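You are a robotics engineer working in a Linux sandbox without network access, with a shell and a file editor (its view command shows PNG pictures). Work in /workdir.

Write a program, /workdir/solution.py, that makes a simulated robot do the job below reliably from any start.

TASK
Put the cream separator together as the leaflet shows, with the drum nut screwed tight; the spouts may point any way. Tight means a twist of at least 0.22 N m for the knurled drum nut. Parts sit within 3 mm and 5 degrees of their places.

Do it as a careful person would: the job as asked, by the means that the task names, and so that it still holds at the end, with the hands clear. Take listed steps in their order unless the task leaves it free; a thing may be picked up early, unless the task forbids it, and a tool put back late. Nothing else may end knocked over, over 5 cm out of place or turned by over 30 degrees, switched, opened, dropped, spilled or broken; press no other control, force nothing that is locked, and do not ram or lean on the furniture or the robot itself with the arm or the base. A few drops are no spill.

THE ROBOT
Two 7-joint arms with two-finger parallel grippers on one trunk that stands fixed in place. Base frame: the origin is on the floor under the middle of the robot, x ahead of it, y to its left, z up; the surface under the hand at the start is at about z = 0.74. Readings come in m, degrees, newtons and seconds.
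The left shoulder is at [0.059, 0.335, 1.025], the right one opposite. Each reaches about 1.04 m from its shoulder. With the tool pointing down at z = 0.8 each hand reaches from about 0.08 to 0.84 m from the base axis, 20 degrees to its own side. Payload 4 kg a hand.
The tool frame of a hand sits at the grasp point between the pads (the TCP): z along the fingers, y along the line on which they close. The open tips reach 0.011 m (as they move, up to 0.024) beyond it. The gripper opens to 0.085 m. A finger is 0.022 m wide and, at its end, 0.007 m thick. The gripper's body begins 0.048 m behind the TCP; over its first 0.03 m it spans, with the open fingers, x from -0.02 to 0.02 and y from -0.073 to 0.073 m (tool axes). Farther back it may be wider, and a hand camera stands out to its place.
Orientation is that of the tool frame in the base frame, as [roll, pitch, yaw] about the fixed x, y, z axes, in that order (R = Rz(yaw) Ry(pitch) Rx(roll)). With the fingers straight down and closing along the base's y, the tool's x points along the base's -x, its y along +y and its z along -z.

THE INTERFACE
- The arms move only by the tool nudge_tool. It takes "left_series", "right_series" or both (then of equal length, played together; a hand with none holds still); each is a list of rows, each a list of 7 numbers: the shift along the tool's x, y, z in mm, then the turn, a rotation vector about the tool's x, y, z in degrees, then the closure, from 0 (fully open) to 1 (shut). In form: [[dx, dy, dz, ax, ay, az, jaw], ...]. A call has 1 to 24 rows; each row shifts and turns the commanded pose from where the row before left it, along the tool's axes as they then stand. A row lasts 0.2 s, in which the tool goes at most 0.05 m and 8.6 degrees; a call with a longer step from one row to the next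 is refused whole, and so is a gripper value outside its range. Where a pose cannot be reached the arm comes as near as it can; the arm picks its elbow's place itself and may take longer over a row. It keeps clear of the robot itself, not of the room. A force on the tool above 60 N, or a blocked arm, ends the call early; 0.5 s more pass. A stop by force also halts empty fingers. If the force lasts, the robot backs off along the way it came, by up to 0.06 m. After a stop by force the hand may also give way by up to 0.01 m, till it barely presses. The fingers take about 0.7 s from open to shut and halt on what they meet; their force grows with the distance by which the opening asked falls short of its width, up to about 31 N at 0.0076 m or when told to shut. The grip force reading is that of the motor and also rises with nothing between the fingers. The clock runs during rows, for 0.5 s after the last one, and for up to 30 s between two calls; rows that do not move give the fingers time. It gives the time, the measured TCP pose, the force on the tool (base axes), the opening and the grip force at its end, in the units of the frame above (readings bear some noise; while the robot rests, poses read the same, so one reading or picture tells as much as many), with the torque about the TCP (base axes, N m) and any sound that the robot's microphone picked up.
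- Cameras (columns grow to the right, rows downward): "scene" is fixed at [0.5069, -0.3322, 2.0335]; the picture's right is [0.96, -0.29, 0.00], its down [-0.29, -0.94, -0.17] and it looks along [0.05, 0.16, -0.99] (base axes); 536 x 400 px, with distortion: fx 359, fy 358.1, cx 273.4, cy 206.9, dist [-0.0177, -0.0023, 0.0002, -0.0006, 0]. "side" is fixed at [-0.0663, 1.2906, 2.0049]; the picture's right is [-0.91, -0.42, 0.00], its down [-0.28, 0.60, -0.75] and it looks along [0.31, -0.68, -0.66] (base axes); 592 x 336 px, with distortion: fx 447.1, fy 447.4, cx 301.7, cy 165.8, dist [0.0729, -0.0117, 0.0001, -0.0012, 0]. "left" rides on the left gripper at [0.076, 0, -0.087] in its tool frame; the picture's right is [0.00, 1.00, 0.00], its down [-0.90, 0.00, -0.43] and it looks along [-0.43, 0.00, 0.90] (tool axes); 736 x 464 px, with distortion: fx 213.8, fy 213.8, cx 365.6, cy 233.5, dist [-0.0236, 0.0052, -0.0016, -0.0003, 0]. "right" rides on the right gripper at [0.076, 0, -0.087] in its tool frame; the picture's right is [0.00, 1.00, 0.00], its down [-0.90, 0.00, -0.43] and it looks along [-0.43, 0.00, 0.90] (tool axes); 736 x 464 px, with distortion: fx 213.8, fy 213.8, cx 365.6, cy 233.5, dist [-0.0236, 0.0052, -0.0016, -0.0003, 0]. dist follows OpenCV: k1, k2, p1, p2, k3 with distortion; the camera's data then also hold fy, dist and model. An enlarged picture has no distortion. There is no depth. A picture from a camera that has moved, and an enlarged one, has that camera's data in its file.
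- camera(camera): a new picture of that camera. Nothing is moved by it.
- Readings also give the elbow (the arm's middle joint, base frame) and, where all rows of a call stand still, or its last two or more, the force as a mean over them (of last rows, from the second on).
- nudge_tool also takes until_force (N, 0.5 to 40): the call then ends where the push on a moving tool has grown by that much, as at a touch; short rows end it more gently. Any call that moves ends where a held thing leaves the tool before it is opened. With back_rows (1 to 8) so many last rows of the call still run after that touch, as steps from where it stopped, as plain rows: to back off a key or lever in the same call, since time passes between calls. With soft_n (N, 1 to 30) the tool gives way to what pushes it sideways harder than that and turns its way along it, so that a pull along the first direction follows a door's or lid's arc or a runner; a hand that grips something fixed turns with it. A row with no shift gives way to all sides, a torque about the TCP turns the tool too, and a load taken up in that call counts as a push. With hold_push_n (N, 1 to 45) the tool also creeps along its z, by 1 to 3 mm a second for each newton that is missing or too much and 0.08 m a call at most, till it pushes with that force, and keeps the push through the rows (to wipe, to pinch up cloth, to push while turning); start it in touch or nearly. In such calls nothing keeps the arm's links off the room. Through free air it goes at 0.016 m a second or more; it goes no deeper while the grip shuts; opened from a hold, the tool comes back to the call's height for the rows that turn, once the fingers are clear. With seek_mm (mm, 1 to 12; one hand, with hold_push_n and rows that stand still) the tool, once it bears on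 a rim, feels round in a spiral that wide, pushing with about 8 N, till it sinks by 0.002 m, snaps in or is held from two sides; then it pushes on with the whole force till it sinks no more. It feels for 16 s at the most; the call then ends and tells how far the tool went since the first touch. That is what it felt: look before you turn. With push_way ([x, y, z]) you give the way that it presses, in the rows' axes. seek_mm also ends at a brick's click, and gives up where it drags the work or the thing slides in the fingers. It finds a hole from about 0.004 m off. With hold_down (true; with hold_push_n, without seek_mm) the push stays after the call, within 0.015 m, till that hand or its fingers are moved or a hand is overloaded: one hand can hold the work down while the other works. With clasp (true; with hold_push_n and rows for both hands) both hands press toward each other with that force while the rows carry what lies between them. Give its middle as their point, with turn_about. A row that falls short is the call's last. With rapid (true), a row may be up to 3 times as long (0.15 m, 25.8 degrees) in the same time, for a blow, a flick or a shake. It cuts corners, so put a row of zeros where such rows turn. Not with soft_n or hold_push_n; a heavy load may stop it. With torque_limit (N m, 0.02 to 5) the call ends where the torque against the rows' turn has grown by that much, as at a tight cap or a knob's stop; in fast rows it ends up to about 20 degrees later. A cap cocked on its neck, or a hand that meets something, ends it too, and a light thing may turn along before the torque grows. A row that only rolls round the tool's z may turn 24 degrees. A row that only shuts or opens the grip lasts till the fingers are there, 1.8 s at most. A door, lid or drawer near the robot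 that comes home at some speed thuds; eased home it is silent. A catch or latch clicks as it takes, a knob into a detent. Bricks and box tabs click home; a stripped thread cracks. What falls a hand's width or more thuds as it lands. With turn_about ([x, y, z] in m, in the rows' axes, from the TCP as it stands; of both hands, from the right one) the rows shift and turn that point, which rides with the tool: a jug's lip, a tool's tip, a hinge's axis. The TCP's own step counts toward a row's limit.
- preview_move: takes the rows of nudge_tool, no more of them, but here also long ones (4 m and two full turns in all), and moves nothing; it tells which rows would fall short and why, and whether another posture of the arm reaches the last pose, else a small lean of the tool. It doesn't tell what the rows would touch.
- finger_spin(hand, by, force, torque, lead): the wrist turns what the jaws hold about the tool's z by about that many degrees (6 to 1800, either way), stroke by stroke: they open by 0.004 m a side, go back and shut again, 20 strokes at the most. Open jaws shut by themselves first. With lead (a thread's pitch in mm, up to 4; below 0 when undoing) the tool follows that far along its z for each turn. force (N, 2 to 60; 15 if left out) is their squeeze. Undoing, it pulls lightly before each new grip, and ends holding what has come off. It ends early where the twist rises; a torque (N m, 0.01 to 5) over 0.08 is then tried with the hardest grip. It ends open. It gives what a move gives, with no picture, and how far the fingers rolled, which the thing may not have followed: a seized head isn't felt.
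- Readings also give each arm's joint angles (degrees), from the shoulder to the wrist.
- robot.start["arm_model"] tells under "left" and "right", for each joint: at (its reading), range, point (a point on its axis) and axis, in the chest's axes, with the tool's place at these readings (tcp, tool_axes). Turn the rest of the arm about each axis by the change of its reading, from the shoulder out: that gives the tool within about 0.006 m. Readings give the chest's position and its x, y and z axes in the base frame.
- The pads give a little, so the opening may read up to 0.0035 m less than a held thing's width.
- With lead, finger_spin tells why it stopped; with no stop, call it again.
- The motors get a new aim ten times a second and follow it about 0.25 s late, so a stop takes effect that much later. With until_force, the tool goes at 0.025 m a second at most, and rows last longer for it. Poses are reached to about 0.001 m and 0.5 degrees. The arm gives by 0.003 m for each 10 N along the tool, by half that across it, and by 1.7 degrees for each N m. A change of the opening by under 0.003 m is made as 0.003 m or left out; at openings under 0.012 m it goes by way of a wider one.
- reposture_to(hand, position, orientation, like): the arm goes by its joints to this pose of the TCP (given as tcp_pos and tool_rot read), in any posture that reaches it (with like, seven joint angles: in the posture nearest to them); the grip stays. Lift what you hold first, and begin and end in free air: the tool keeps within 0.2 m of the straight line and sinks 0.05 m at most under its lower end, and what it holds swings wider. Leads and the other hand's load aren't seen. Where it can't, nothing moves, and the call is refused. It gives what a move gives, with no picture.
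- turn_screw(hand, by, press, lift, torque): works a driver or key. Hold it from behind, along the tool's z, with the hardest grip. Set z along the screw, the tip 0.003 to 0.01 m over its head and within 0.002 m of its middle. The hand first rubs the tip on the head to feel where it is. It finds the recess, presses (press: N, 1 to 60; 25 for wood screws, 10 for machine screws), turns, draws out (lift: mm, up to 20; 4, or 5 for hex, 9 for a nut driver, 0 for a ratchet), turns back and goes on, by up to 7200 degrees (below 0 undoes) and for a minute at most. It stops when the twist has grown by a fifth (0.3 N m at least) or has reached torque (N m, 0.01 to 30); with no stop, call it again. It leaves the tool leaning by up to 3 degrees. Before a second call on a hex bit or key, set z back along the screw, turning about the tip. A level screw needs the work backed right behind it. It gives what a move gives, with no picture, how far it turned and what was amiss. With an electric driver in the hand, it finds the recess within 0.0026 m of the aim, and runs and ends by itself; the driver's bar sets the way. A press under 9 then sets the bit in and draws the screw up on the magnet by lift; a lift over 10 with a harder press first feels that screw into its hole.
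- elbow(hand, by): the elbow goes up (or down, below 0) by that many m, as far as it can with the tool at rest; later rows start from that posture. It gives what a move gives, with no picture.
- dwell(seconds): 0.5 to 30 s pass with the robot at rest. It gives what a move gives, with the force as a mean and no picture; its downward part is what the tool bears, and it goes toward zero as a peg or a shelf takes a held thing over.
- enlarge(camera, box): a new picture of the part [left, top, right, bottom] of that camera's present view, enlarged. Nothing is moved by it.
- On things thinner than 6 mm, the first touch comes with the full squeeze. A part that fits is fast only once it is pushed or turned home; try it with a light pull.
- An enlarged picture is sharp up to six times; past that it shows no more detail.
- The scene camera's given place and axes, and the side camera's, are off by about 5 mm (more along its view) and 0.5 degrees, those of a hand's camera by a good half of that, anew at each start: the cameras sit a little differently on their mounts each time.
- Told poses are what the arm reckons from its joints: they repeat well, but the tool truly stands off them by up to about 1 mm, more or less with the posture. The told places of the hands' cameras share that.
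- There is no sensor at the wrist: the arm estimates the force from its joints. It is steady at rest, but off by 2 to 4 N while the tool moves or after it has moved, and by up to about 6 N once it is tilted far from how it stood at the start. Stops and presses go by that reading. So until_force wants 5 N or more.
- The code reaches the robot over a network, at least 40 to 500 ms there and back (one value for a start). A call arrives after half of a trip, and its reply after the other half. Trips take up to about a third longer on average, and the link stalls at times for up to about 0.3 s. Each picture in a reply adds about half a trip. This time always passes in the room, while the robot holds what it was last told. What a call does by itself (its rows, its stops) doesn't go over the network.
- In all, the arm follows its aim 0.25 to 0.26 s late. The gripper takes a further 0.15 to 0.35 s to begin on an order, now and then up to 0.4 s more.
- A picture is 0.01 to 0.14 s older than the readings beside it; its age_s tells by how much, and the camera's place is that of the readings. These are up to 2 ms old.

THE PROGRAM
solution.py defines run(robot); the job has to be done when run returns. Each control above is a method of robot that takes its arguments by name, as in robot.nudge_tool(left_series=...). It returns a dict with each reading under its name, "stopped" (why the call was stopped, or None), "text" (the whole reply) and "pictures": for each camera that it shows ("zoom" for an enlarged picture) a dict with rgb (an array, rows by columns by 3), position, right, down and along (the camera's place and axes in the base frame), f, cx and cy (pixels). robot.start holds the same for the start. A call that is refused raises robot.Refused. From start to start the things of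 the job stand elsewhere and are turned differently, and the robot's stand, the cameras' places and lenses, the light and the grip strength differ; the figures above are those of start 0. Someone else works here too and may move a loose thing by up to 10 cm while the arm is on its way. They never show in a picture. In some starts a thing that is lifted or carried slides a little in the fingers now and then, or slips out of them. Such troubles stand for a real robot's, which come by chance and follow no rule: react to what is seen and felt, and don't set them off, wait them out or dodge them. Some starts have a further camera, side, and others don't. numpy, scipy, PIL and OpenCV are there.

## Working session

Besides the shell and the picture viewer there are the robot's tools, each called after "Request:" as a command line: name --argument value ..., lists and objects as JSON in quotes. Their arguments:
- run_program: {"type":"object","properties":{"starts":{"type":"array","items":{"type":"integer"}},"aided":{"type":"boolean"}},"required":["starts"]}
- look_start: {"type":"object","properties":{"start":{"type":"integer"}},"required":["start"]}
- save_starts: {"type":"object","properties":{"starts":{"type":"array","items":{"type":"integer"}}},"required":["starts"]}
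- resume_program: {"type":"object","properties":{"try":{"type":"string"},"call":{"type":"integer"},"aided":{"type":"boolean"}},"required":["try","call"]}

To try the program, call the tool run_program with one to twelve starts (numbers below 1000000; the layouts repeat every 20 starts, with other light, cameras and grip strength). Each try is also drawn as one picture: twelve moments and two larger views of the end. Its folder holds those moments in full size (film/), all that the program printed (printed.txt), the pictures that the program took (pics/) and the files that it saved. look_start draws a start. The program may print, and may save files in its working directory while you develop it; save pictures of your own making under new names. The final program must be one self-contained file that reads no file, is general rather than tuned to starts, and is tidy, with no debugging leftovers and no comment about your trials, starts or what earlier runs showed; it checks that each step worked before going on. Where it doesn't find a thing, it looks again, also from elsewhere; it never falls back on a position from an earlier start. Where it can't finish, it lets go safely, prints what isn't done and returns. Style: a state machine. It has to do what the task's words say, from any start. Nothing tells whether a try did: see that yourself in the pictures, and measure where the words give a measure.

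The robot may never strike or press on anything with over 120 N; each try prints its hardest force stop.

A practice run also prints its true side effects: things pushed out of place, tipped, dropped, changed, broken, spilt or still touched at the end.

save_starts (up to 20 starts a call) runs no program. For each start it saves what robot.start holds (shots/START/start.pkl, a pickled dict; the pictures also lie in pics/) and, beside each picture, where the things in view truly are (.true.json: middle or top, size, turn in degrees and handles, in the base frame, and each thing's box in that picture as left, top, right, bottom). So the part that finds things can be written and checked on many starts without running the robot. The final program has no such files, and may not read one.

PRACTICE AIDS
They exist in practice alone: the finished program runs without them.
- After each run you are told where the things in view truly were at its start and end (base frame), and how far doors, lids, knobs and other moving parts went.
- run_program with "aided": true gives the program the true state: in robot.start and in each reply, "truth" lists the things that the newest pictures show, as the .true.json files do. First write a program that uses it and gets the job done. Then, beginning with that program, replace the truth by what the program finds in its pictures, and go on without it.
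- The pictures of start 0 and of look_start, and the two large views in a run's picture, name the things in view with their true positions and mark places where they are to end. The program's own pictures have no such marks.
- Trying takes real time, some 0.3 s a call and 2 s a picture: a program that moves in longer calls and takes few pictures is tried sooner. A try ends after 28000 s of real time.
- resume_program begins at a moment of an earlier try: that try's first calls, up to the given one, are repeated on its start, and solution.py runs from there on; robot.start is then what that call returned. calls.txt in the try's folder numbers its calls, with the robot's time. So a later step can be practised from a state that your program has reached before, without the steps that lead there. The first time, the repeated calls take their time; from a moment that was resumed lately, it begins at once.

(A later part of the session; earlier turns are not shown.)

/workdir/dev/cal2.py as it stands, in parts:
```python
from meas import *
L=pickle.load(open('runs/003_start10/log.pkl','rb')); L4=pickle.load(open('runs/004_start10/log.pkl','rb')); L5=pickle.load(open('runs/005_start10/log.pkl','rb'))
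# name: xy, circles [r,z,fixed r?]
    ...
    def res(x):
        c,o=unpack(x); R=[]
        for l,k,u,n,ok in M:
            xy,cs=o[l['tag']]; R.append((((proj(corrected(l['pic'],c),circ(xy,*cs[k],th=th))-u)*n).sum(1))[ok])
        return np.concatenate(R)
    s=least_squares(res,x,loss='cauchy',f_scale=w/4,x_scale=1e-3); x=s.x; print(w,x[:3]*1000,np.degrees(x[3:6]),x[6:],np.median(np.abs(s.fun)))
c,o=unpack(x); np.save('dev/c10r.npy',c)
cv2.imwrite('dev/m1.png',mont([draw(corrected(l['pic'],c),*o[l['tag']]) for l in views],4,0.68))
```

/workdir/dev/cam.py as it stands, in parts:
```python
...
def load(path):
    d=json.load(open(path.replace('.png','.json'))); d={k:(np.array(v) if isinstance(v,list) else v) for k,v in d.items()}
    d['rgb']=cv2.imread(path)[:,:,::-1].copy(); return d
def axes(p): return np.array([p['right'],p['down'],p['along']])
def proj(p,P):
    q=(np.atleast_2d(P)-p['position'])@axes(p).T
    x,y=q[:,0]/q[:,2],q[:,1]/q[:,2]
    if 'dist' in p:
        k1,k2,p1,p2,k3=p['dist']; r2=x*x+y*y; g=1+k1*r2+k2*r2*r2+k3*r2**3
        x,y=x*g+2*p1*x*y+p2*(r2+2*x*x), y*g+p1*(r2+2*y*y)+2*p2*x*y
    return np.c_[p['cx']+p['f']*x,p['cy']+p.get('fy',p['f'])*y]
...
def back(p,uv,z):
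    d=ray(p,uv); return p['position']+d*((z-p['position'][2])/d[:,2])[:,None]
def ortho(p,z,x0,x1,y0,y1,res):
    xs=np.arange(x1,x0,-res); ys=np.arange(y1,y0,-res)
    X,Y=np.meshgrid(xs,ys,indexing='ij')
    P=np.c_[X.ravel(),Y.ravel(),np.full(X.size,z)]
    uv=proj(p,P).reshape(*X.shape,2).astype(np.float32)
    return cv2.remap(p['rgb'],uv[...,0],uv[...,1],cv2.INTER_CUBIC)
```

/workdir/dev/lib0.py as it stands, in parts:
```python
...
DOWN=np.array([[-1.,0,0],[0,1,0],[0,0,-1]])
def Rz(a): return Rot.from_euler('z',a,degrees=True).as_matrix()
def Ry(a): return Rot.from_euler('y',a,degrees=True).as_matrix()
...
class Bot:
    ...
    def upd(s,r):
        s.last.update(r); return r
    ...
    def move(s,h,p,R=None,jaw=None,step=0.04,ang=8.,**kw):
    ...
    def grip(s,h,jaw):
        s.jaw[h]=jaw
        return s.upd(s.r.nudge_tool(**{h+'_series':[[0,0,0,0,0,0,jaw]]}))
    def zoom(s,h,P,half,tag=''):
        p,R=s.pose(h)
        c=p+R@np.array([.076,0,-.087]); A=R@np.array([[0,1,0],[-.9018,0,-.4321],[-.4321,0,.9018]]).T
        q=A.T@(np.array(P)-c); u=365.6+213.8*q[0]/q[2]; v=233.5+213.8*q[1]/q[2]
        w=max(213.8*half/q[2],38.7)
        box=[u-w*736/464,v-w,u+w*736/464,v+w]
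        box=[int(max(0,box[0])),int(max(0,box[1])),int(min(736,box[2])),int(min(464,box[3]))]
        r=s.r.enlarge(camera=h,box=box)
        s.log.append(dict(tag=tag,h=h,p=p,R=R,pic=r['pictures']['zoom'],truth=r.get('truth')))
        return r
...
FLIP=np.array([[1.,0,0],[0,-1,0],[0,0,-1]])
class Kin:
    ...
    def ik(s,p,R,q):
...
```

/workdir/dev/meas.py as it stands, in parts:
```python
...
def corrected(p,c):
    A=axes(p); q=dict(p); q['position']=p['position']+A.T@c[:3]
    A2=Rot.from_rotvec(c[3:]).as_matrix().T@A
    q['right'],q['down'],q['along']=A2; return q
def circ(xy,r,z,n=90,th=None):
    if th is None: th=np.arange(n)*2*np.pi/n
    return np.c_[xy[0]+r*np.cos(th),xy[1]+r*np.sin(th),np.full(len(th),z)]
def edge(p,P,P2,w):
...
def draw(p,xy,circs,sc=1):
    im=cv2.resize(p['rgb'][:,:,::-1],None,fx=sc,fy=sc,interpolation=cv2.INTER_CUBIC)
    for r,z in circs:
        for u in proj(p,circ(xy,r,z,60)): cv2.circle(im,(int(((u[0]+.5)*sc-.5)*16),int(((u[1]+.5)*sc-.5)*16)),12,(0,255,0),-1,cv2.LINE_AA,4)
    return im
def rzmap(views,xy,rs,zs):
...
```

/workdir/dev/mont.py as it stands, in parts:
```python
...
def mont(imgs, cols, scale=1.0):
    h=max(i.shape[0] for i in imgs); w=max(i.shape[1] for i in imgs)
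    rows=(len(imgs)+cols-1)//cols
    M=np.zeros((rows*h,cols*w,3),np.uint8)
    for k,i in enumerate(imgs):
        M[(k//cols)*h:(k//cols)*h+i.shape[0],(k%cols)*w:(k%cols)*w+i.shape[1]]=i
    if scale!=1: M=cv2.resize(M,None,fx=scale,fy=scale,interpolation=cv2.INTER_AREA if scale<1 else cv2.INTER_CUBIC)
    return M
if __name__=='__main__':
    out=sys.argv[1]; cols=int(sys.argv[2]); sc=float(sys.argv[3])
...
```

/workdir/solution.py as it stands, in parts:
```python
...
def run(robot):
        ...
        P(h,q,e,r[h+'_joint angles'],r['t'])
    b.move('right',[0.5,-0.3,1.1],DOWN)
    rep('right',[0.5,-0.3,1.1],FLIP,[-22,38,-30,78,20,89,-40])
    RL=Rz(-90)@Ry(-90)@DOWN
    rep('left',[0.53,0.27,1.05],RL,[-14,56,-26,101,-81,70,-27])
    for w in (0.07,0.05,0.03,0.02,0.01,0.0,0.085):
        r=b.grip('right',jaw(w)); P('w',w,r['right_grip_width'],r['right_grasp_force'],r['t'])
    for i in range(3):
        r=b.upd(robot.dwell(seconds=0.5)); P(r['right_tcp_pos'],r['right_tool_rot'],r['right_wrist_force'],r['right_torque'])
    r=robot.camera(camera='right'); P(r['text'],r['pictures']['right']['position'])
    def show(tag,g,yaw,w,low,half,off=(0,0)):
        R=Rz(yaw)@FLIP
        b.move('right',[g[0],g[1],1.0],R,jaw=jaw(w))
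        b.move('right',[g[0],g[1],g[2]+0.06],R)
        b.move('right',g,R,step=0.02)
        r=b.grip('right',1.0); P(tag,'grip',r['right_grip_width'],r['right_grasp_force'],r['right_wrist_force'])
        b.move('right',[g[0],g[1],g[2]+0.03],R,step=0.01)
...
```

```bash
cd /workdir; sed -i 's/return np.concatenate(R)/return np.concatenate(R+[x[:1]*1000])/; s/loss=.cauchy./loss="soft_l1"/' dev/cal2.py; python3 dev/cal2.py | tail -1
cat > dev/rz.py <<'E'
from meas import *
L=pickle.load(open('runs/003_start10/log.pkl','rb'))+pickle.load(open('runs/004_start10/log.pkl','rb'))+pickle.load(open('runs/005_start10/log.pkl','rb'))
cr=np.load('dev/c10r.npy')
def anchor(l,xy,cs,rng=0.012):
    p=corrected(l['pic'],cr if l['h']=='right' else np.zeros(6))
    g=cv2.GaussianBlur(p['rgb'].astype(np.float32),(0,0),2.0); gx=cv2.Sobel(g,cv2.CV_32F,1,0)/8; gy=cv2.Sobel(g,cv2.CV_32F,0,1)/8
    th=np.arange(90)*2*np.pi/90
    P=np.concatenate([circ(xy,r,z,th=th) for r,z in cs]); P2=np.concatenate([circ(xy,r,z,th=th+.01) for r,z in cs])
    t=proj(p,P2)-proj(p,P); t/=np.linalg.norm(t,axis=1)[:,None]
    best=(-1,)
    for dz in np.arange(-.004,.0041,.002):
      for dx in np.arange(-rng,rng,.0007):
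        D=np.array([[dx,dy,dz] for dy in np.arange(-rng,rng,.0007)])
        u=proj(p,(P[None]+D[:,None]).reshape(-1,3)).reshape(len(D),-1,2).astype(np.float32)
        a=cv2.remap(gx,u[...,0],u[...,1],1); b=cv2.remap(gy,u[...,0],u[...,1],1)
        e=np.maximum(np.linalg.norm(a*t[:,1:]-b*t[:,:1],axis=2)-2*np.linalg.norm(a*t[:,:1]+b*t[:,1:],axis=2),0); s=(e/(e+6)).mean(1)
        if s.max()>best[0]: best=(s.max(),D[s.argmax()])
    d=best[1]
    for w in (4,3,2,2):
        u,n,ok=edge(p,P+d,P2+d,w)
        s=least_squares(lambda d:((proj(p,P+d)-u)*n).sum(1)[ok],d,loss='cauchy',f_scale=.5,x_scale=1e-3); d=s.x
    print(l['tag'],l['h'],'shift',d*1000,np.median(np.abs(s.fun)).round(2))
    p['position']=p['position']-d; return p
def go(tag,xy,cs,R,Z,z0,rng=.012):
    V=[anchor(l,xy,cs,rng) for l in L if l['tag']==tag and abs(l['p'][2]-1.0)>1e-3 or (l['tag']==tag and tag in('bowl','motor'))]
    res=R/400; rs=np.arange(.002,R,res); zs=z0+np.arange(Z,-.002,-res*2)
    M=rzmap(V,xy,rs,zs)
    im=np.zeros((*M.shape[1:],3)); im[...,2]=M[0]; im[...,1]=M[-1]; im[...,0]=M[len(M)//2] if len(M)>2 else M[-1]
    im=cv2.resize((np.clip(im/.7,0,1)**1.5*255).astype(np.uint8),None,fx=1.5,fy=3,interpolation=cv2.INTER_CUBIC)
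    from scipy.ndimage import maximum_filter
    S=M.mean(0); pk=np.argwhere((S==maximum_filter(S,(17,7)))&(S>.22))
    print('   peaks',[(round(rs[j]*1000,1).item(),round((zs[i]-z0)*1000,1).item(),round(S[i,j],2).item()) for i,j in sorted(pk.tolist(),key=lambda a:a[1])])
    for r in range(10,int(R*1000),10): cv2.putText(im,'|'+str(r),(int((r/1000-rs[0])/res*1.5)-2,im.shape[0]-3),0,.4,(255,255,0))
    for z in range(0,int(Z*1000),10): cv2.putText(im,'_'+str(z),(0,int((Z-z/1000)/res*1.5)),0,.4,(255,255,0))
    cv2.putText(im,tag,(40,14),0,.5,(0,255,255))
    pickle.dump((V,xy),open(f'dev/V_{tag}.pkl','wb'))
    return im
if __name__=='__main__':
  ims=[go('motor',[.629,-.207],[(.064,.852)],.09,.12,.74),go('dbase',[.445,-.035],[(.04,.752),(.006,.833)],.09,.1,.74),go('dist',[.451,-.217],[(.028,.741),(.010,.797)],.05,.065,.74),
  go('white',[.462,-.3895],[(.064,.772)],.07,.04,.74,.002),go('chamber',[.6635,-.639],[(.064,.808)],.07,.075,.74,.002),go('hood',[.696,-.409],[(.0211,.808),(.0086,.808)],.07,.075,.74),
  go('disc',[.49,.072],[(.029,.7638)],.032,.022,.763),go('blue',[.663,.104],[(.029,.7638)],.032,.032,.763),go('yellow',[.885,-.302],[(.064,.772)],.07,.04,.74,.03)]
  cv2.imwrite('dev/m1.png',mont(ims,3,0.8))
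E
python3 dev/rz.py
```

```text
2 [ 0.4441 -2.3746  0.6103] [0.0758 0.111  0.0126] [ 0.6287 -0.2049  0.4449 -0.0352  0.6956 -0.4085  0.4613 -0.3894  0.6632 -0.6392  0.006   0.0212  0.0086] 0.3112283550174263
motor right shift [-1.7553  0.155   7.0062] 0.18
motor right shift [-5.2056  0.0078  5.1675] 0.21
   peaks [(5.1, 98.4, 0.35), (5.8, 90.7, 0.26), (5.8, 86.7, 0.25), (6.3, 104.7, 0.27), (8.5, 94.3, 0.24), (8.7, 102.0, 0.32), (10.1, 92.5, 0.25), (19.5, 90.3, 0.9), (27.6, 60.6, 0.22), (44.3, 2.1, 0.22), (45.9, 5.7, 0.22), (47.0, 120.0, 0.25), (48.1, 93.0, 0.23), (49.7, 117.8, 0.24), (51.0, 97.5, 0.28), (52.6, 91.6, 0.28), (54.6, 95.2, 0.27), (55.3, 104.2, 0.24), (57.6, 99.7, 0.33), (57.8, 92.5, 0.33), (58.2, 110.1, 0.8), (58.2, 86.2, 0.32), (59.8, 87.6, 0.28), (60.0, 112.8, 0.6), (60.0, 70.0, 0.33), (60.5, 39.0, 0.22), (60.7, 79.0, 0.31), (62.1, 75.4, 0.3), (62.5, 43.9, 0.23), (64.1, 111.9, 0.75), (64.3, 78.6, 0.33), (64.3, 65.5, 0.27), (64.8, 94.3, 0.31), (65.2, 50.7, 0.31), (66.6, 103.3, 0.38), (67.0, 72.7, 0.27), (67.5, 66.9, 0.24), (67.7, 87.6, 0.32), (67.7, 55.6, 0.32), (68.4, 43.5, 0.22), (68.6, 37.6, 0.22), (69.5, 91.2, 0.25), (71.5, 95.2, 0.24), (73.1, 70.0, 0.23), (74.4, 73.6, 0.25), (83.4, 16.0, 0.36)]
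dbase right shift [-0.1067 -0.1258  0.4273] 0.11
dbase right shift [-0.5888 -0.3248  0.5746] 0.09
   peaks [(5.8, 100.0, 0.47), (6.0, 93.2, 0.81), (6.3, 87.4, 0.58), (6.5, 79.3, 0.66), (6.7, 67.1, 0.51), (6.9, 56.3, 0.46), (7.8, 88.3, 0.61), (7.8, 11.8, 0.34), (7.8, 3.7, 0.26), (8.1, 81.1, 0.72), (8.3, 74.3, 0.5), (8.5, 68.9, 0.49), (8.5, 41.5, 0.36), (8.7, 64.9, 0.48), (9.4, 14.0, 0.38), (10.1, -1.7, 0.37), (29.2, 95.9, 0.34), (30.8, 82.9, 0.37), (32.1, 70.3, 0.43), (33.9, 57.2, 0.45), (35.5, 45.5, 0.47), (36.4, 38.3, 0.48), (40.0, 11.8, 0.87), (41.1, 3.7, 0.61), (42.9, 7.3, 0.36)]
dist right shift [-0.1357  0.0454  3.1633] 0.35
dist right shift [-1.2149 -0.4314  0.7398] 0.23
   peaks [(6.6, 59.7, 0.38), (6.8, 55.3, 0.39), (7.1, 47.3, 0.39), (7.3, 41.7, 0.34), (7.6, 32.7, 0.37), (8.0, 18.7, 0.38), (8.3, 64.0, 0.4), (8.3, 12.0, 0.4), (8.4, 5.7, 0.45), (8.5, 57.5, 0.85), (8.5, 1.0, 0.39), (8.8, 49.0, 0.53), (9.1, 39.7, 0.44), (9.4, 31.0, 0.43), (9.6, 25.2, 0.39), (9.9, 18.5, 0.38), (10.0, 14.2, 0.39), (10.1, 8.0, 0.41), (10.4, 57.5, 0.6), (10.6, 51.0, 0.49), (10.9, 46.0, 0.36), (11.1, 40.7, 0.36), (11.3, 37.7, 0.4), (11.5, 61.0, 0.39), (11.8, 28.2, 0.41), (11.9, 53.7, 0.57), (12.0, 36.7, 0.39), (12.0, 17.5, 0.41), (12.1, 47.3, 0.35), (12.3, 44.0, 0.35), (12.3, 27.7, 0.41), (13.0, 12.0, 0.41), (13.4, 6.7, 0.35), (13.5, 3.5, 0.35), (13.6, 63.3, 0.31), (13.8, -1.5, 0.35), (13.9, 55.0, 0.37), (14.1, 51.7, 0.35), (15.1, 33.2, 0.36), (15.8, 23.0, 0.39), (16.1, 16.5, 0.57), (16.9, 4.5, 0.34), (17.1, -1.0, 0.35), (22.0, 64.0, 0.32), (22.6, 57.5, 0.29), (22.9, 54.3, 0.3), (23.3, 50.5, 0.3), (24.0, 42.3, 0.34), (24.8, 34.0, 0.31), (25.1, 29.0, 0.35), (25.8, 22.2, 0.34), (26.0, 19.7, 0.34), (26.6, 12.2, 0.37), (27.8, 0.5, 0.55)]
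white right shift [-0.6878  0.2822 -0.5266] 0.15
white right shift [-0.8453  0.0607  0.1237] 0.13
   peaks [(26.3, 2.5, 0.22), (28.4, 9.5, 0.23), (30.2, 7.4, 0.24), (34.2, 17.6, 0.37), (34.7, 37.5, 0.31), (36.1, 15.8, 0.41), (37.3, 14.4, 0.41), (40.0, -1.7, 0.27), (40.5, 40.0, 0.45), (40.8, 28.4, 0.91), (44.0, 28.4, 0.89), (45.2, 5.7, 0.65), (46.1, 36.5, 0.42), (46.8, 3.2, 0.61), (47.7, 15.8, 0.57), (48.0, 35.1, 0.37), (48.4, 40.0, 0.41), (48.5, 10.9, 0.6), (48.7, 1.1, 0.54), (49.4, 31.9, 0.35), (50.1, 20.4, 0.42), (50.8, 30.9, 0.33), (51.0, 38.6, 0.43), (51.9, 27.4, 0.33), (52.4, 17.9, 0.45), (53.1, 36.8, 0.41), (53.6, 28.8, 0.33), (54.5, 15.8, 0.44), (55.7, -1.7, 0.25), (57.6, 25.6, 0.55), (58.0, 21.1, 0.53), (58.7, 36.2, 0.64), (58.9, 14.4, 0.55), (59.7, 30.9, 0.84), (59.9, 9.9, 0.54), (61.1, 34.0, 0.63), (61.8, 2.5, 0.54), (62.4, 28.4, 0.53), (63.6, 18.3, 0.47), (63.9, 31.9, 0.87), (64.5, 9.2, 0.59), (66.2, 12.3, 0.54), (67.1, 7.8, 0.53), (68.7, 16.9, 0.48)]
chamber right shift [-0.1533 -0.1655 -0.5013] 0.15
chamber right shift [-0.2694 -0.2946 -0.0016] 0.14
   peaks [(4.8, 35.4, 0.92), (19.0, 51.5, 0.22), (25.3, 37.5, 0.59), (27.0, 38.9, 0.69), (28.9, 36.1, 0.65), (30.7, 40.0, 0.8), (32.6, 36.1, 0.51), (35.6, 29.5, 0.35), (36.1, 53.3, 0.23), (37.3, 55.0, 0.24), (38.7, 51.9, 0.25), (39.1, 58.9, 0.23), (40.7, 54.7, 0.22), (42.1, 56.8, 0.26), (42.8, 16.9, 0.23), (44.2, 54.3, 0.24), (44.2, 17.9, 0.23), (45.2, 13.0, 0.22), (45.7, 51.2, 0.24), (48.0, 48.4, 0.28), (49.2, 44.9, 0.28), (51.0, 49.4, 0.29), (51.5, 42.8, 0.29), (53.3, 55.7, 0.27), (53.3, 45.9, 0.32), (54.5, 51.2, 0.31), (54.7, 75.0, 0.3), (54.7, 40.0, 0.29), (55.2, 53.6, 0.31), (56.1, 55.0, 0.31), (56.4, 45.2, 0.3), (57.6, 57.5, 0.3), (57.6, 43.8, 0.28), (58.0, 73.3, 0.36), (58.2, 50.1, 0.27), (59.0, 38.9, 0.29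), (59.9, 66.9, 0.69), (61.5, 70.1, 0.55), (64.1, 68.0, 0.71), (64.5, 7.8, 0.46), (64.8, 28.4, 0.32), (65.0, 23.2, 0.32), (65.0, 19.7, 0.3), (66.4, 15.8, 0.35), (67.6, 21.8, 0.3), (69.9, 29.8, 0.24)]
hood right shift [ 0.1736  0.2895 -0.959 ] 0.1
hood right shift [-0.134   0.5327 -0.2612] 0.14
   peaks [(8.6, 68.0, 0.93), (11.6, 56.1, 0.22), (18.8, 58.2, 0.23), (21.6, 67.3, 0.86), (37.7, -0.3, 0.36), (37.9, 36.1, 0.33), (38.0, 30.2, 0.27)]
disc left shift [-0.5794  3.9146  4.0824] 0.16
disc left shift [-3.4708  4.1534  2.9695] 0.15
   peaks [(9.9, 19.1, 0.55), (10.3, 16.4, 0.35), (11.1, -0.6, 0.23), (11.4, 17.7, 0.81), (11.4, 2.0, 0.22), (11.5, 20.2, 0.55), (11.5, 11.1, 0.4), (11.9, 11.3, 0.41), (12.6, 12.2, 0.5), (12.6, 15.9, 0.8), (13.8, 18.2, 0.25), (14.4, 17.7, 0.24), (15.9, -1.5, 0.27), (16.6, 15.9, 0.75), (29.0, 5.2, 0.3), (29.0, 0.7, 0.64), (30.0, 2.3, 0.28)]
blue left shift [-1.5043  4.5972  4.1006] 0.17
blue left shift [-1.8145  5.4821  3.0646] 0.17
   peaks [(4.9, 20.3, 0.23), (6.9, 21.8, 0.3), (8.6, 23.0, 0.33), (9.7, 24.0, 0.36), (9.9, 19.2, 0.65), (11.1, 21.0, 0.39), (11.2, 17.9, 0.36), (11.4, 30.6, 0.34), (12.0, 17.4, 0.31), (12.6, 27.0, 0.86), (13.0, 11.7, 0.34), (13.2, 15.5, 0.26), (14.0, 15.5, 0.23), (14.0, 12.6, 0.27), (14.6, 29.0, 0.27), (15.8, 14.2, 0.27), (16.1, 25.0, 0.28), (16.7, 27.0, 0.67), (17.2, 26.4, 0.73), (17.4, 16.0, 0.38), (18.8, 22.2, 0.26), (29.0, 0.8, 0.75)]
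yellow right shift [ -7.8645 -30.0102   4.4393] 0.42
   peaks [(11.8, 11.6, 0.3), (13.2, 13.4, 0.27), (15.3, 16.9, 0.23), (15.5, 38.6, 0.26), (16.2, 19.0, 0.23), (16.3, 37.5, 0.26), (18.6, 23.9, 0.22), (19.3, 31.6, 0.29), (22.3, 28.8, 0.29), (23.9, 33.7, 0.22), (25.1, 32.3, 0.24), (27.5, 29.5, 0.26), (29.5, 27.0, 0.28), (29.8, 37.2, 0.25), (31.7, 24.2, 0.27), (32.6, 23.2, 0.26), (34.5, 32.6, 0.35), (35.6, 26.7, 0.26), (36.5, 17.9, 0.27), (36.8, 23.9, 0.27), (37.9, 29.1, 0.32), (38.0, 15.1, 0.27), (38.6, 20.7, 0.29), (39.3, 10.9, 0.26), (40.1, 20.0, 0.28), (40.3, 23.9, 0.29), (41.0, 5.3, 0.22), (42.2, 17.9, 0.3), (42.9, 23.5, 0.3), (43.8, 22.5, 0.32), (46.3, 16.2, 0.39), (47.0, 17.2, 0.38), (47.0, 9.9, 0.37), (48.0, 12.0, 0.36), (48.7, 36.2, 0.28), (49.6, 15.5, 0.42), (50.5, 32.3, 0.29), (50.6, 27.4, 0.3), (51.0, 39.6, 0.31), (51.2, 6.7, 0.28), (52.2, 29.8, 0.28), (52.2, 10.6, 0.29), (53.3, 35.8, 0.38), (54.5, 0.8, 0.35), (54.8, 30.5, 0.36), (55.0, 20.7, 0.24), (55.5, 1.5, 0.31), (56.9, 5.3, 0.29), (58.2, 35.4, 0.26), (58.3, 31.2, 0.26), (59.0, -1.7, 0.23), (59.4, 2.2, 0.26), (59.7, 30.2, 0.25), (60.1, 1.8, 0.26), (61.7, -0.3, 0.26), (62.0, 33.3, 0.27), (63.4, 25.6, 0.23), (63.6, 31.2, 0.26), (64.8, 31.9, 0.27), (64.8, 28.1, 0.26), (64.8, 21.1, 0.22), (65.7, 32.3, 0.26), (66.0, 40.0, 0.22), (68.0, 28.1, 0.29), (69.7, 25.6, 0.31), (69.9, 21.1, 0.27), (69.9, 16.5, 0.26)]
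```

View /workdir/dev/m1.png

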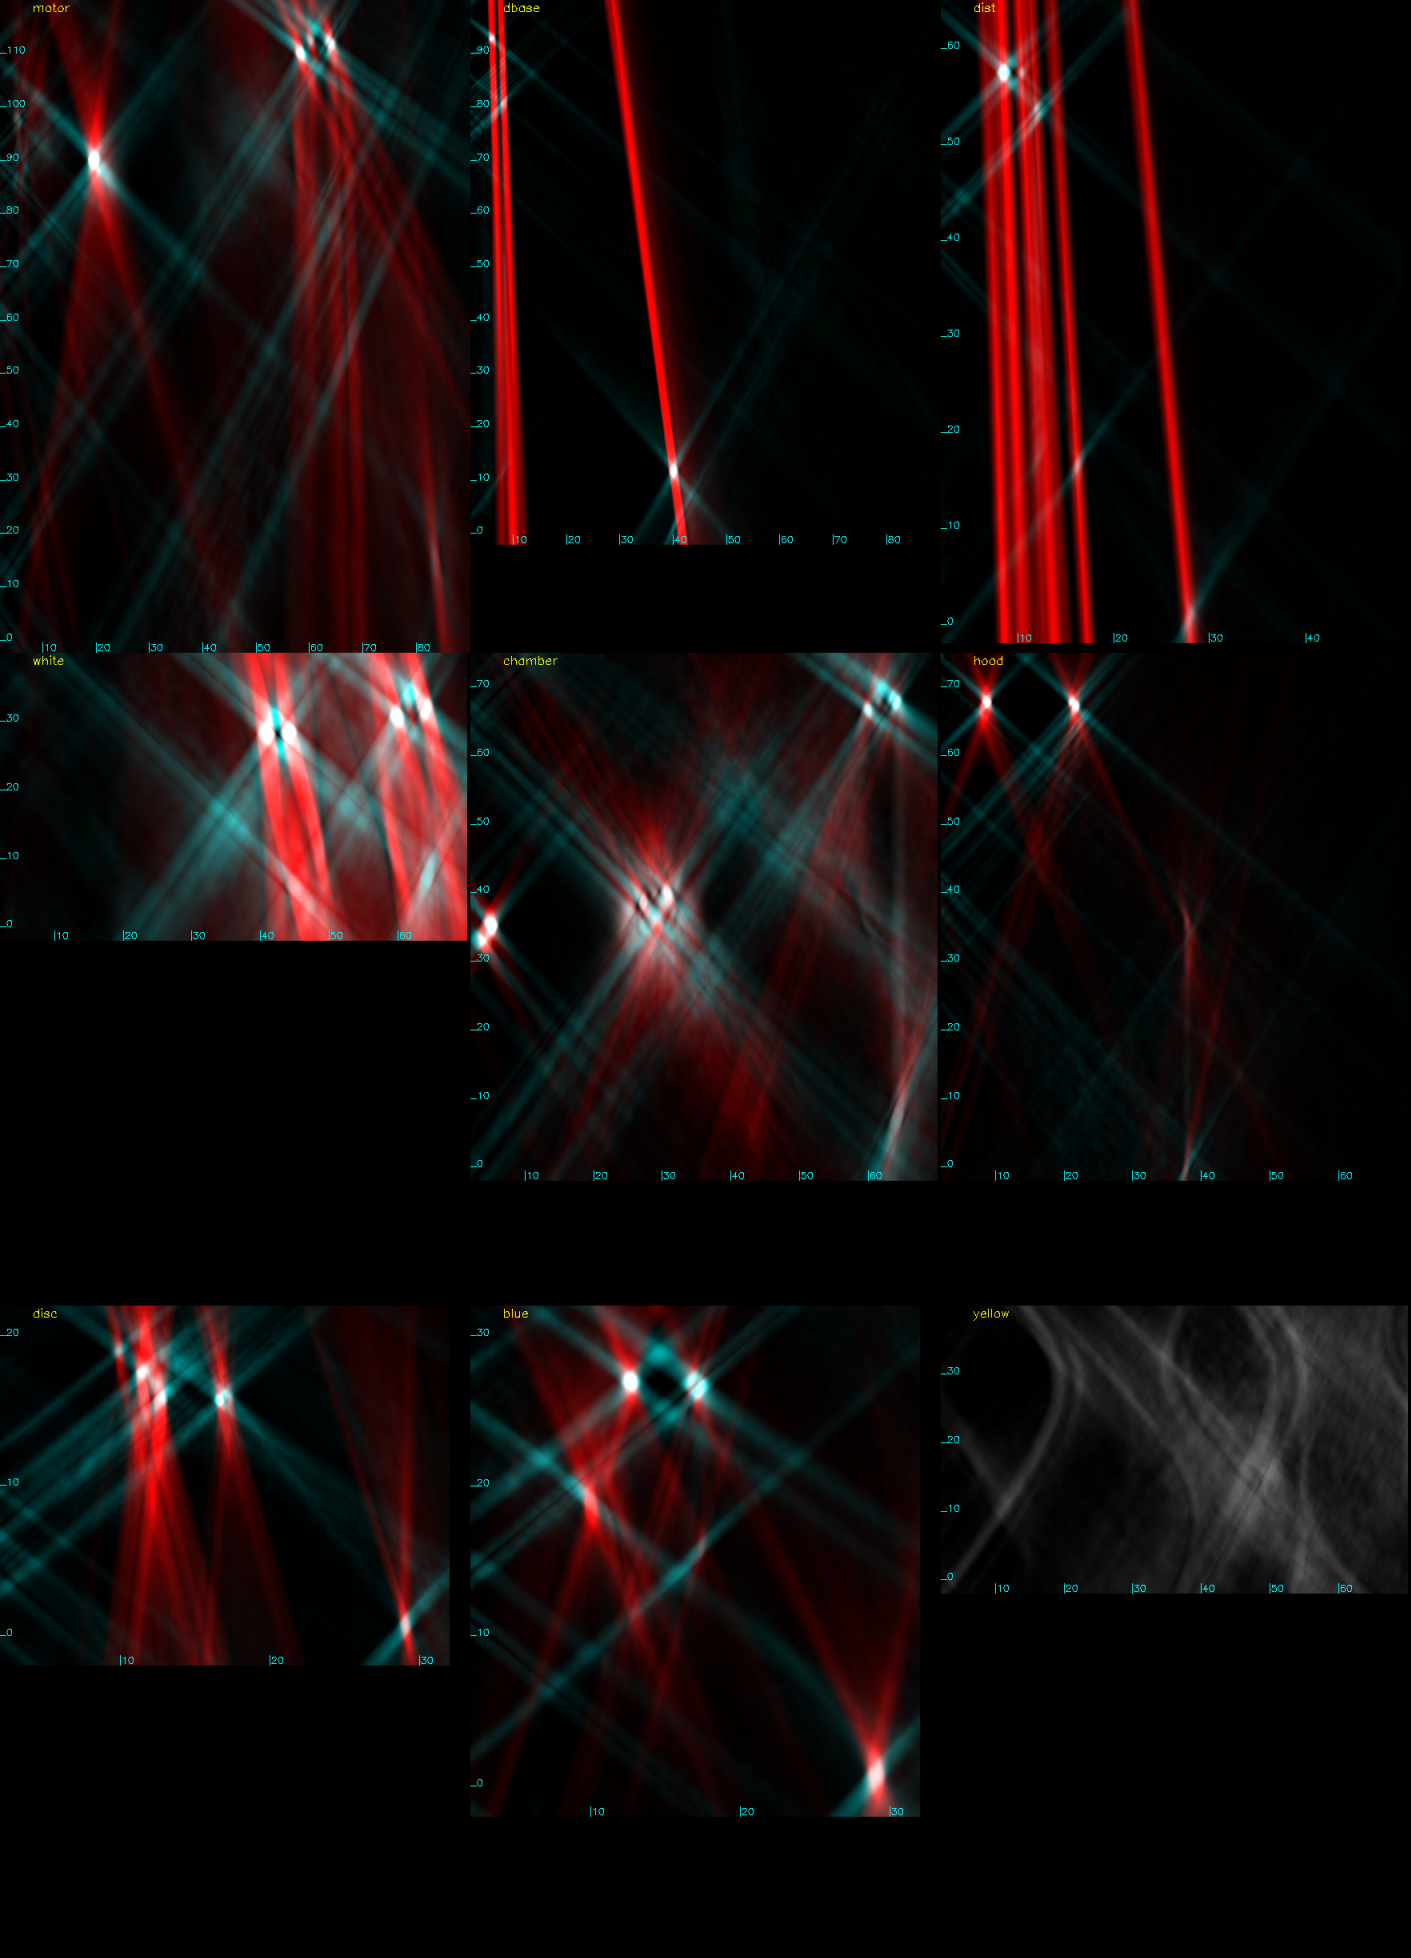

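```bash
cd /workdir; sed -i 's/(S>.22)/(S>.52)/' dev/rz.py; cat > dev/rz2.py <<'E'
from rz import *
import rz
np.save('dev/c10l.npy',np.array([-.004,.002,.002,0,0,0]))
ims=[go('motor',[.629,-.2055],[(.066,.852)],.09,.12,.74,.004),go('yellow',[.882,-.340],[(.064,.772)],.07,.04,.74,.006)]
def ell(l,pts,z):
    p=corrected(l['pic'],cr if l['h']=='right' else np.zeros(6)); return back(p,pts,z)
# triangulate hand-picked points
def tri(obs):
    A=np.zeros((3,3));b=np.zeros(3)
    for l,uv in obs:
        p=corrected(l['pic'],cr if l['h']=='right' else np.zeros(6)); d=ray(p,[uv])[0]; d/=np.linalg.norm(d); Q=np.eye(3)-np.outer(d,d); A+=Q; b+=Q@p['position']
    return np.linalg.solve(A,b)
s=736/626
B=[l for l in L if l['tag']=='bowl']
from scipy.optimize import least_squares
def fitc(obs,x0):
    def res(x):
        R=[]
        for l,pts in obs:
            P=ell(l,pts,x[2]); R+=list(np.linalg.norm(P[:,:2]-x[:2],axis=1)-x[3])
        return R
    o=least_squares(res,x0); return o.x,np.abs(o.fun).max()
f=lambda pts,ox,oy:(np.array(pts)-[ox,oy])*s
print('bowl',fitc([(B[0],f([(1389,1395),(1762,1392),(1575,1263),(1575,1524)],1252,1176)),(B[1],f([(146,1821),(500,1819),(323,1758),(323,1883)],0,1568))],[.93,-.58,.82,.1]))
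N=[l for l in L if l['tag']=='nut']
print('nut',fitc([(N[0],f([(1469,960),(1642,960),(1558,878),(1555,1043)],1252,784)),(N[1],f([(246,1378),(400,1376),(322,1319),(322,1428)],0,1176))],[.6,-.37,.756,.017]))
print('nuthole',fitc([(N[0],f([(1512,962),(1599,960),(1558,921),(1556,1003)],1252,784)),(N[1],f([(283,1378),(361,1376),(322,1351),(322,1404)],0,1176))],[.6,-.37,.756,.017]))
cv2.imwrite('dev/m1.png',mont(ims,3,0.8))
E
python3 dev/rz2.py
```

```text
motor right shift [ 0.2105 -1.4058 -1.1213] 0.2
motor right shift [ 0.1596 -1.4981 -0.3821] 0.22
   peaks [(20.2, 89.4, 0.9), (60.0, 110.1, 0.8), (62.1, 112.8, 0.6), (65.9, 111.9, 0.75)]
yellow right shift [-0.2845 -0.8557 -0.289 ] 0.16
   peaks [(27.7, 28.4, 0.92), (31.0, 28.8, 0.59), (48.5, 9.9, 0.64), (58.3, 33.0, 0.54), (59.7, 30.9, 0.85), (61.8, 34.4, 0.67), (62.2, 28.1, 0.59), (63.9, 31.9, 0.83)]
bowl (array([ 0.9287, -0.5718,  0.8421,  0.1007]), np.float64(0.0002716758753910087))
nut (array([ 0.5948, -0.3754,  0.7561,  0.0169]), np.float64(0.00011389377310934076))
nuthole (array([ 0.5945, -0.3755,  0.757 ,  0.0084]), np.float64(0.0002844303970385865))
```

```bash
cd /workdir; cat > dev/rz3.py <<'E'
from rz import *
import rz
from scipy.optimize import least_squares
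cl=np.zeros(6)
# left camera offset from the disc views (base shift -> camera frame)
ds=[]
for l,d in zip([l for l in L if l['tag'] in('disc','blue') and l['h']=='left' and l['p'][2]<.95],[[-.58,3.9,4.08],[-3.47,4.15,2.97],[-1.5,4.6,4.1],[-1.8,5.48,3.06]]):
    ds.append(axes(l['pic'])@(-np.array(d)/1000))
cl[:3]=np.mean(ds,0); print(np.array(ds)*1000)
C=lambda l:corrected(l['pic'],cr if l['h']=='right' else cl)
s=736/626; f=lambda pts,ox,oy:(np.array(pts)-[ox,oy])*s
def tri(obs):
    A=np.zeros((3,3));b=np.zeros(3)
    for l,uv in obs:
        p=C(l); d=ray(p,[uv])[0]; d/=np.linalg.norm(d); Q=np.eye(3)-np.outer(d,d); A+=Q; b+=Q@p['position']
    return np.linalg.solve(A,b)
B=[l for l in L if l['tag']=='bowl']; T=[l for l in L if l['tag']=='tap']; F=[l for l in L if l['tag']=='float']; H=[l for l in L if l['tag']=='holder']
def vert(p,c,half,z0,z1,res):
    d=np.array(c[:2])-p['position'][:2]; d/=np.linalg.norm(d); e=np.array([d[1],-d[0]])
    xs=np.arange(-half,half,res); zs=np.arange(z1,z0,-res); Z,X=np.meshgrid(zs,xs,indexing='ij')
    P=np.c_[c[0]+e[0]*X.ravel(),c[1]+e[1]*X.ravel(),Z.ravel()]
    uv=proj(p,P).reshape(*X.shape,2).astype(np.float32)
    return cv2.remap(p['rgb'],uv[...,0],uv[...,1],cv2.INTER_CUBIC)[:,:,::-1].copy()
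ims=[]
bc=[(.1,.842),(.097,.842),(.1,.812),(.058,.74),(.064,.748),(.06,.75),(.011,.765),(.007,.765)]
ims+=[draw(C(l),[.9287,-.5718],bc,1.3) for l in B]
for l in T:
    p=C(l); im=ortho(p,0.75,.63,.79,-.02,.07,.00025)[:,:,::-1].copy(); im=(255*(im/255.)**.55).astype(np.uint8)
    for i in range(0,im.shape[0],40):
        for j in range(0,im.shape[1],40): cv2.circle(im,(j,i),1,(0,0,255),-1)
    ims.append(im)
ims[2]=np.hstack(ims[2:4]); ims.pop()
def fitc(obs,x0,zfix=None):
    def res(x):
        R=[]
        for l,pts in obs:
            P=back(C(l),pts,x[2] if zfix is None else zfix); R+=list(np.linalg.norm(P[:,:2]-x[:2],axis=1)-x[3])
        return R
    o=least_squares(res,x0); return o.x,np.abs(o.fun).max()
x,_=fitc([(F[0],f([(862,890),(985,826),(1108,885)],626,784))],[.58,-.06,.74,.025],.74); print('float foot',x)
for z in (.756,.758,.76): print('float top',z,fitc([(F[0],f([(862,990),(985,905),(1109,990),(985,1076)],626,784))],[.58,-.06,.74,.025],z)[0],fitc([(F[0],f([(852,980),(985,884),(1120,975)],626,784))],[.58,-.06,.74,.025],z-.002)[0])
print('holder top',fitc([(H[0],f([(297,1003),(442,1000),(370,945),(370,1063)],0,784)),(T[0],f([(852,658),(935,654),(893,620),(894,692)],626,392)),(T[1],f([(1523,672),(1602,672),(1562,643),(1562,701)],1252,392))],[.72,0,.77,.015]))
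print('holder foot',fitc([(H[0],f([(238,950),(496,945),(367,841)],0,784)),(T[0],f([(823,628),(971,628),(896,563)],626,392)),(T[1],f([(1492,637),(1637,635),(1564,581)],1252,392))],[.72,0,.75,.03]))
ims.append(draw(C(F[0]),x[:2],[(.025,.74),(.025,.756),(.023,.758)],1.3))
cv2.imwrite('dev/m1.png',mont(ims,2,1))
E
python3 dev/rz3.py
```

```text
[[-3.8838 -0.1389  4.134 ]
 [-4.1575 -0.0249  4.5612]
 [-4.6076  0.0144  4.3577]
 [-4.5292  0.0017  4.7035]]
float foot [ 0.5827 -0.0585  0.74    0.0277]
float top 0.756 [ 0.5847 -0.0605  0.74    0.0246] [ 0.584  -0.0598  0.74    0.0269]
float top 0.758 [ 0.583  -0.0593  0.74    0.0243] [ 0.5824 -0.0586  0.74    0.0265]
float top 0.76 [ 0.5814 -0.058   0.74    0.0239] [ 0.5808 -0.0574  0.74    0.0262]
holder top (array([0.7245, 0.0021, 0.7665, 0.0157]), np.float64(0.00046280276288806696))
holder foot (array([0.725 , 0.002 , 0.7459, 0.03  ]), np.float64(0.00033270410759268093))
```

View /workdir/dev/m1.png

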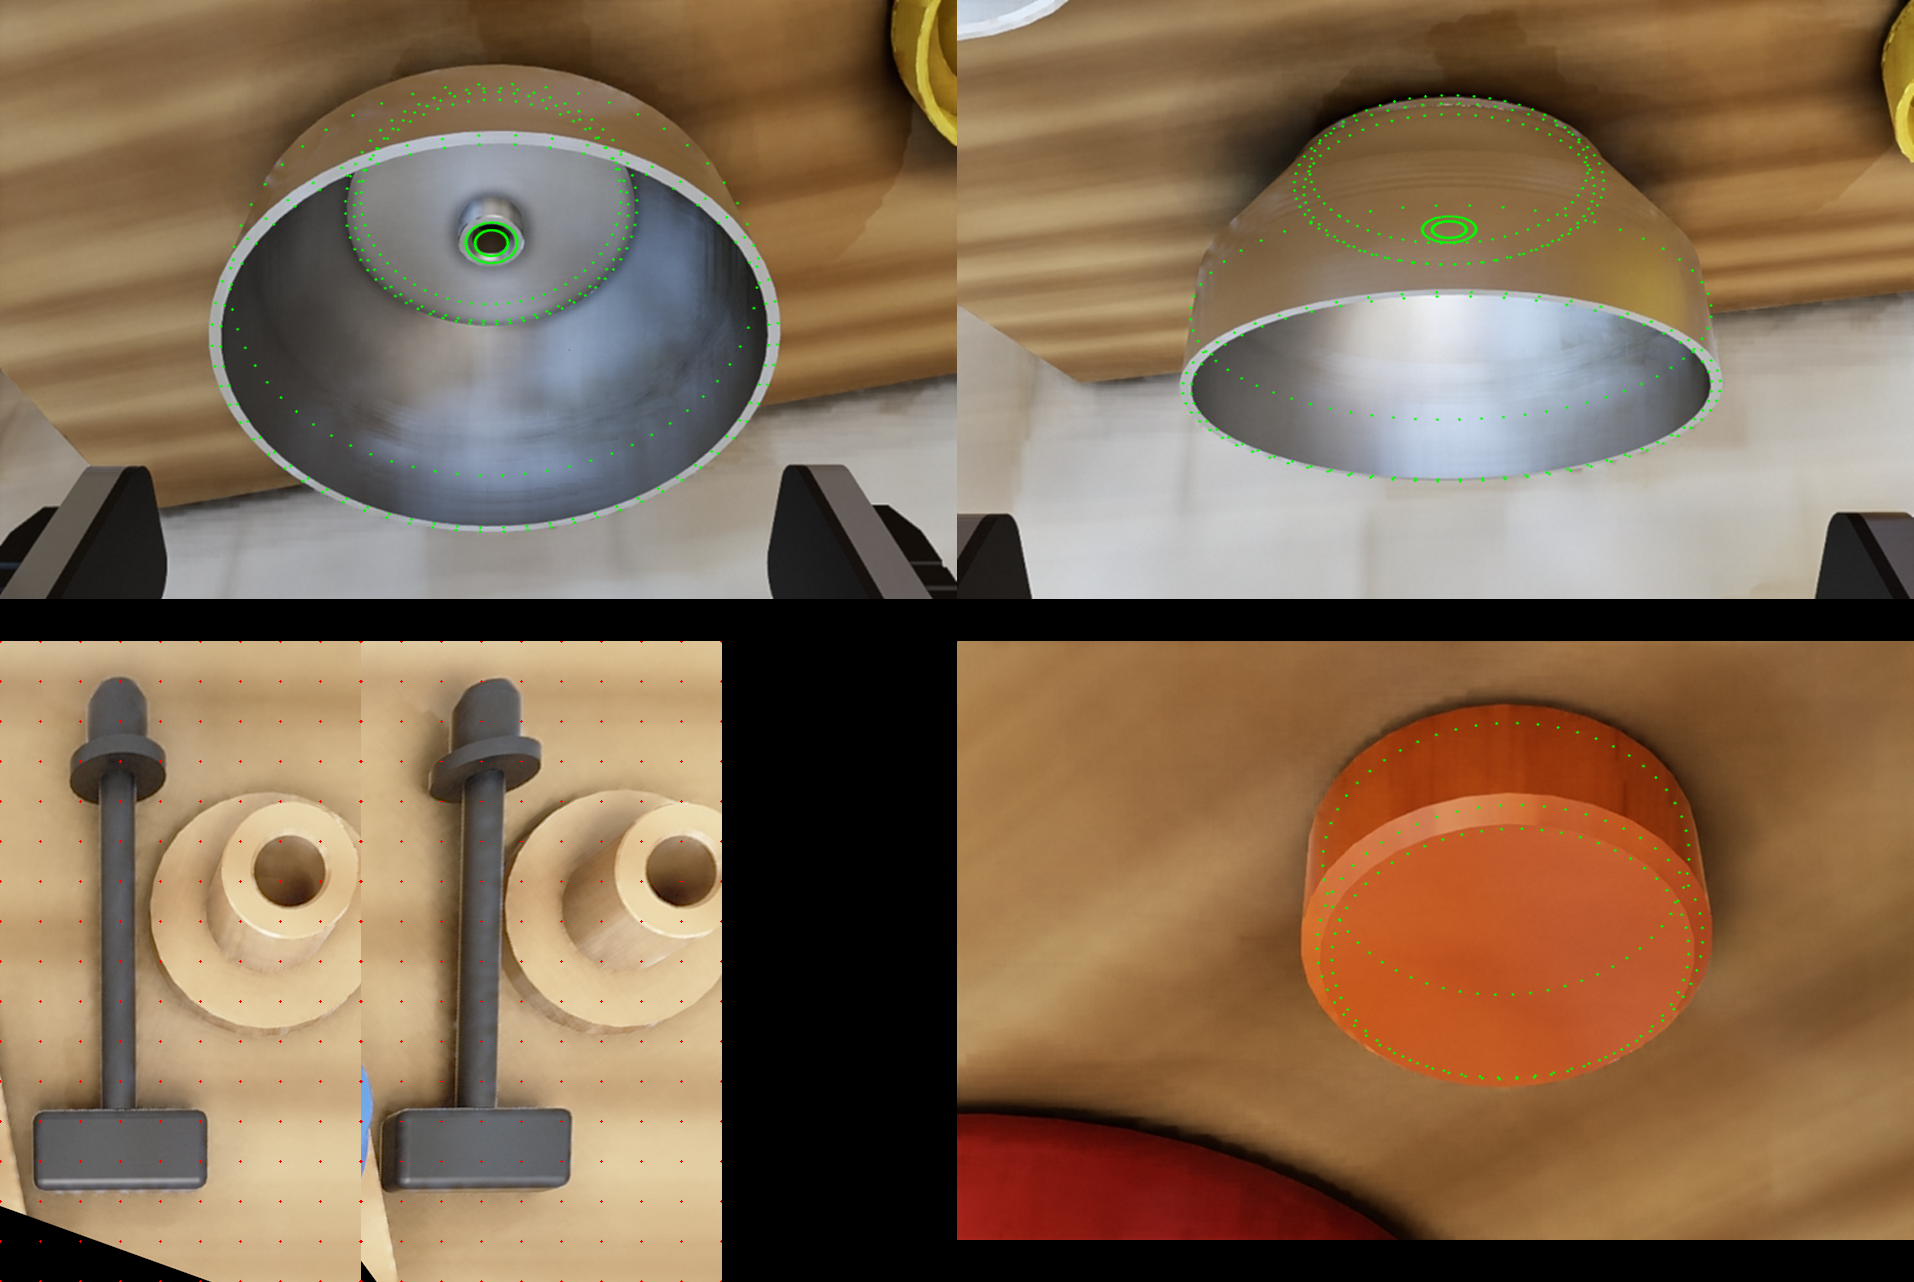

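```bash
cd /workdir; cat dev/lib0.py > solution.py; cat >> solution.py <<'E'
def jaw(w): return float(np.clip(1-w/0.085,0,1))
def run(robot):
    b=Bot(robot)
    f=open('out.txt','w')
    def P(*a): print(*a,file=f); f.flush()
    kl=Kin(robot.start,'left'); kr=Kin(robot.start,'right')
    def rep(h,p,R,q):
        k=kl if h=='left' else kr
        q,e=k.ik(np.array(p),R,q)
        r=b.upd(robot.reposture_to(hand=h,position=list(p),orientation=[float(x) for x in Rot.from_matrix(R).as_euler('xyz',degrees=True)],like=[float(x) for x in q]))
    def N(rows,tag='',pic=False,**kw):
        r=b.upd(robot.nudge_tool(right_series=[[float(x) for x in q] for q in rows],**kw))
        s=''
        if pic:
            z=b.zoom('right',[0.445,-0.035,0.78],0.05,'rep'); s=z['pictures']['zoom']['position']-r['right_tcp_pos']
        P(tag,r['t'],r['right_tcp_pos'],r['right_tool_rot'],r['right_wrist_force'],r['right_torque'],r['stopped'],s)
        return r
    b.move('left',[0.4,0.45,1.1],DOWN)
    b.move('right',[0.5,-0.3,1.1],DOWN)
    N([[0,0,0,0,0,22.5,0]]*8,'roll')
    P(b.last['right_joint angles'])
    b.move('right',[0.45,-0.035,0.92],FLIP)
    for i in range(3): N([[0,0,0,0,0,0,0]],'zero',True)
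    for i in range(4): N([[0.3,0,0,0,0,0,0]],'x.3',True)
    for i in range(2):
        N([[0,0,-40,0,0,0,0]]*2,'up',True); N([[0,0,40,0,0,0,0]]*2,'down',True); N([[0,0,0,0,0,0,0]],'zero',True)
    b.move('right',[0.54,-0.3,0.95],FLIP,jaw=1)
    b.move('right',[0.52,-0.29,0.79],FLIP)
    r=N([[0,0,5,0,0,0,1]]*8,'touch',until_force=6); P(r['text'])
    N([[0,0,0,0,0,0,1]]*2,'zero'); N([[0,0,2,0,0,0,1]],'2');N([[0,0,2,0,0,0,1]],'2'); N([[0,0,0,0,0,0,1]]*2,'zero'); N([[0,0,0,0,0,0,1]]*2,'zero'); N([[0,0,-20,0,0,0,1]],'up20');N([[0,0,0,0,0,0,1]]*2,'zero')
    r=N([[0,0,0,0,0,0,1]]*3,'push',hold_push_n=6); P(r['text'][-400:]); N([[0,0,0,0,0,0,1]]*2,'zero');N([[0,0,-20,0,0,0,1]],'up20')
    b.move('right',[0.52,-0.29,1.0],FLIP)
    r=robot.preview_move(right_series=[[400,0,0,0,0,0,1]]); P(r)
    b.move('right',[0.53,-0.15,0.98],FLIP,jaw=0)
    RL=Rz(-90)@Ry(-90)@DOWN
    rep('left',[0.53,0.27,1.1],RL,[-14,56,-26,101,-81,70,-27])
    b.move('left',[0.53,0.2,1.13],RL)
    b.zoom('left',[0.53,-0.15,1.09],0.16,'hand')
    b.move('right',[0.53,-0.15,0.98],Rz(90)@FLIP)
    b.zoom('left',[0.53,-0.15,1.09],0.16,'hand')
    b.grip('right',0.75)
    b.zoom('left',[0.53,-0.15,1.09],0.16,'hand')
    r=robot.enlarge(camera='right',box=[0,0,736,464]); P(r['text'],r['pictures']['zoom']['f'],r['pictures']['zoom']['cx'],r['pictures']['zoom']['cy'],r['pictures']['zoom']['rgb'].shape)
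    r=robot.enlarge(camera='right',box=[300.5,100.2,400.5,200.2]); P(r['text'],r['pictures']['zoom']['f'],r['pictures']['zoom']['cx'],r['pictures']['zoom']['cy'],r['pictures']['zoom']['rgb'].shape)
    pickle.dump(b.log,open('log.pkl','wb'))
E
```

```text
(no output)
```

Request:
run_program --starts '[10]'

```text
start 10: the program ran to its end; ended at 70 s after 55 calls; force stops 0; side effects: none; picture: runs/006_start10/film.png
truly, at the start (base frame, m): separator motor base middle [0.629, -0.207, 0.796], turned -95.0 degrees; drum base middle [0.445, -0.035, 0.787], turned -167.0 degrees; brass distributor middle [0.451, -0.217, 0.768], turned -155.0 degrees; cone disc middle [0.457, 0.245, 0.771], turned -79.0 degrees; cone disc middle [0.474, 0.158, 0.771], turned -79.0 degrees; cone disc middle [0.49, 0.072, 0.771], turned -79.0 degrees; cone disc middle [0.544, 0.261, 0.771], turned -79.0 degrees; cone disc middle [0.56, 0.174, 0.771], turned -79.0 degrees; cone disc middle [0.576, 0.088, 0.771], turned -79.0 degrees; cone disc middle [0.63, 0.277, 0.771], turned -79.0 degrees; cone disc middle [0.647, 0.191, 0.771], turned -79.0 degrees; blue parting cone middle [0.663, 0.104, 0.776], turned -79.0 degrees; drum hood middle [0.696, -0.409, 0.774], turned -69.0 degrees; white skim spout middle [0.462, -0.42, 0.756], turned 0.0 degrees; yellow cream spout middle [0.891, -0.319, 0.756], turned 157.0 degrees; float chamber middle [0.663, -0.639, 0.774], turned 65.0 degrees
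truly, at the end (base frame, m): separator motor base middle [0.629, -0.207, 0.796], turned -95.0 degrees; drum base middle [0.445, -0.035, 0.787], turned -167.0 degrees; brass distributor middle [0.451, -0.217, 0.768], turned -155.0 degrees; cone disc middle [0.457, 0.245, 0.771], turned -79.0 degrees; cone disc middle [0.474, 0.158, 0.771], turned -79.0 degrees; cone disc middle [0.49, 0.072, 0.771], turned -79.0 degrees; cone disc middle [0.544, 0.261, 0.771], turned -79.0 degrees; cone disc middle [0.56, 0.174, 0.771], turned -79.0 degrees; cone disc middle [0.576, 0.088, 0.771], turned -79.0 degrees; cone disc middle [0.63, 0.277, 0.771], turned -79.0 degrees; cone disc middle [0.647, 0.191, 0.771], turned -79.0 degrees; blue parting cone middle [0.663, 0.104, 0.776], turned -79.0 degrees; drum hood middle [0.696, -0.409, 0.774], turned -69.0 degrees; white skim spout middle [0.462, -0.42, 0.756], turned 0.0 degrees; yellow cream spout middle [0.891, -0.319, 0.756], turned 157.0 degrees; float chamber middle [0.663, -0.639, 0.774], turned 65.0 degrees
```

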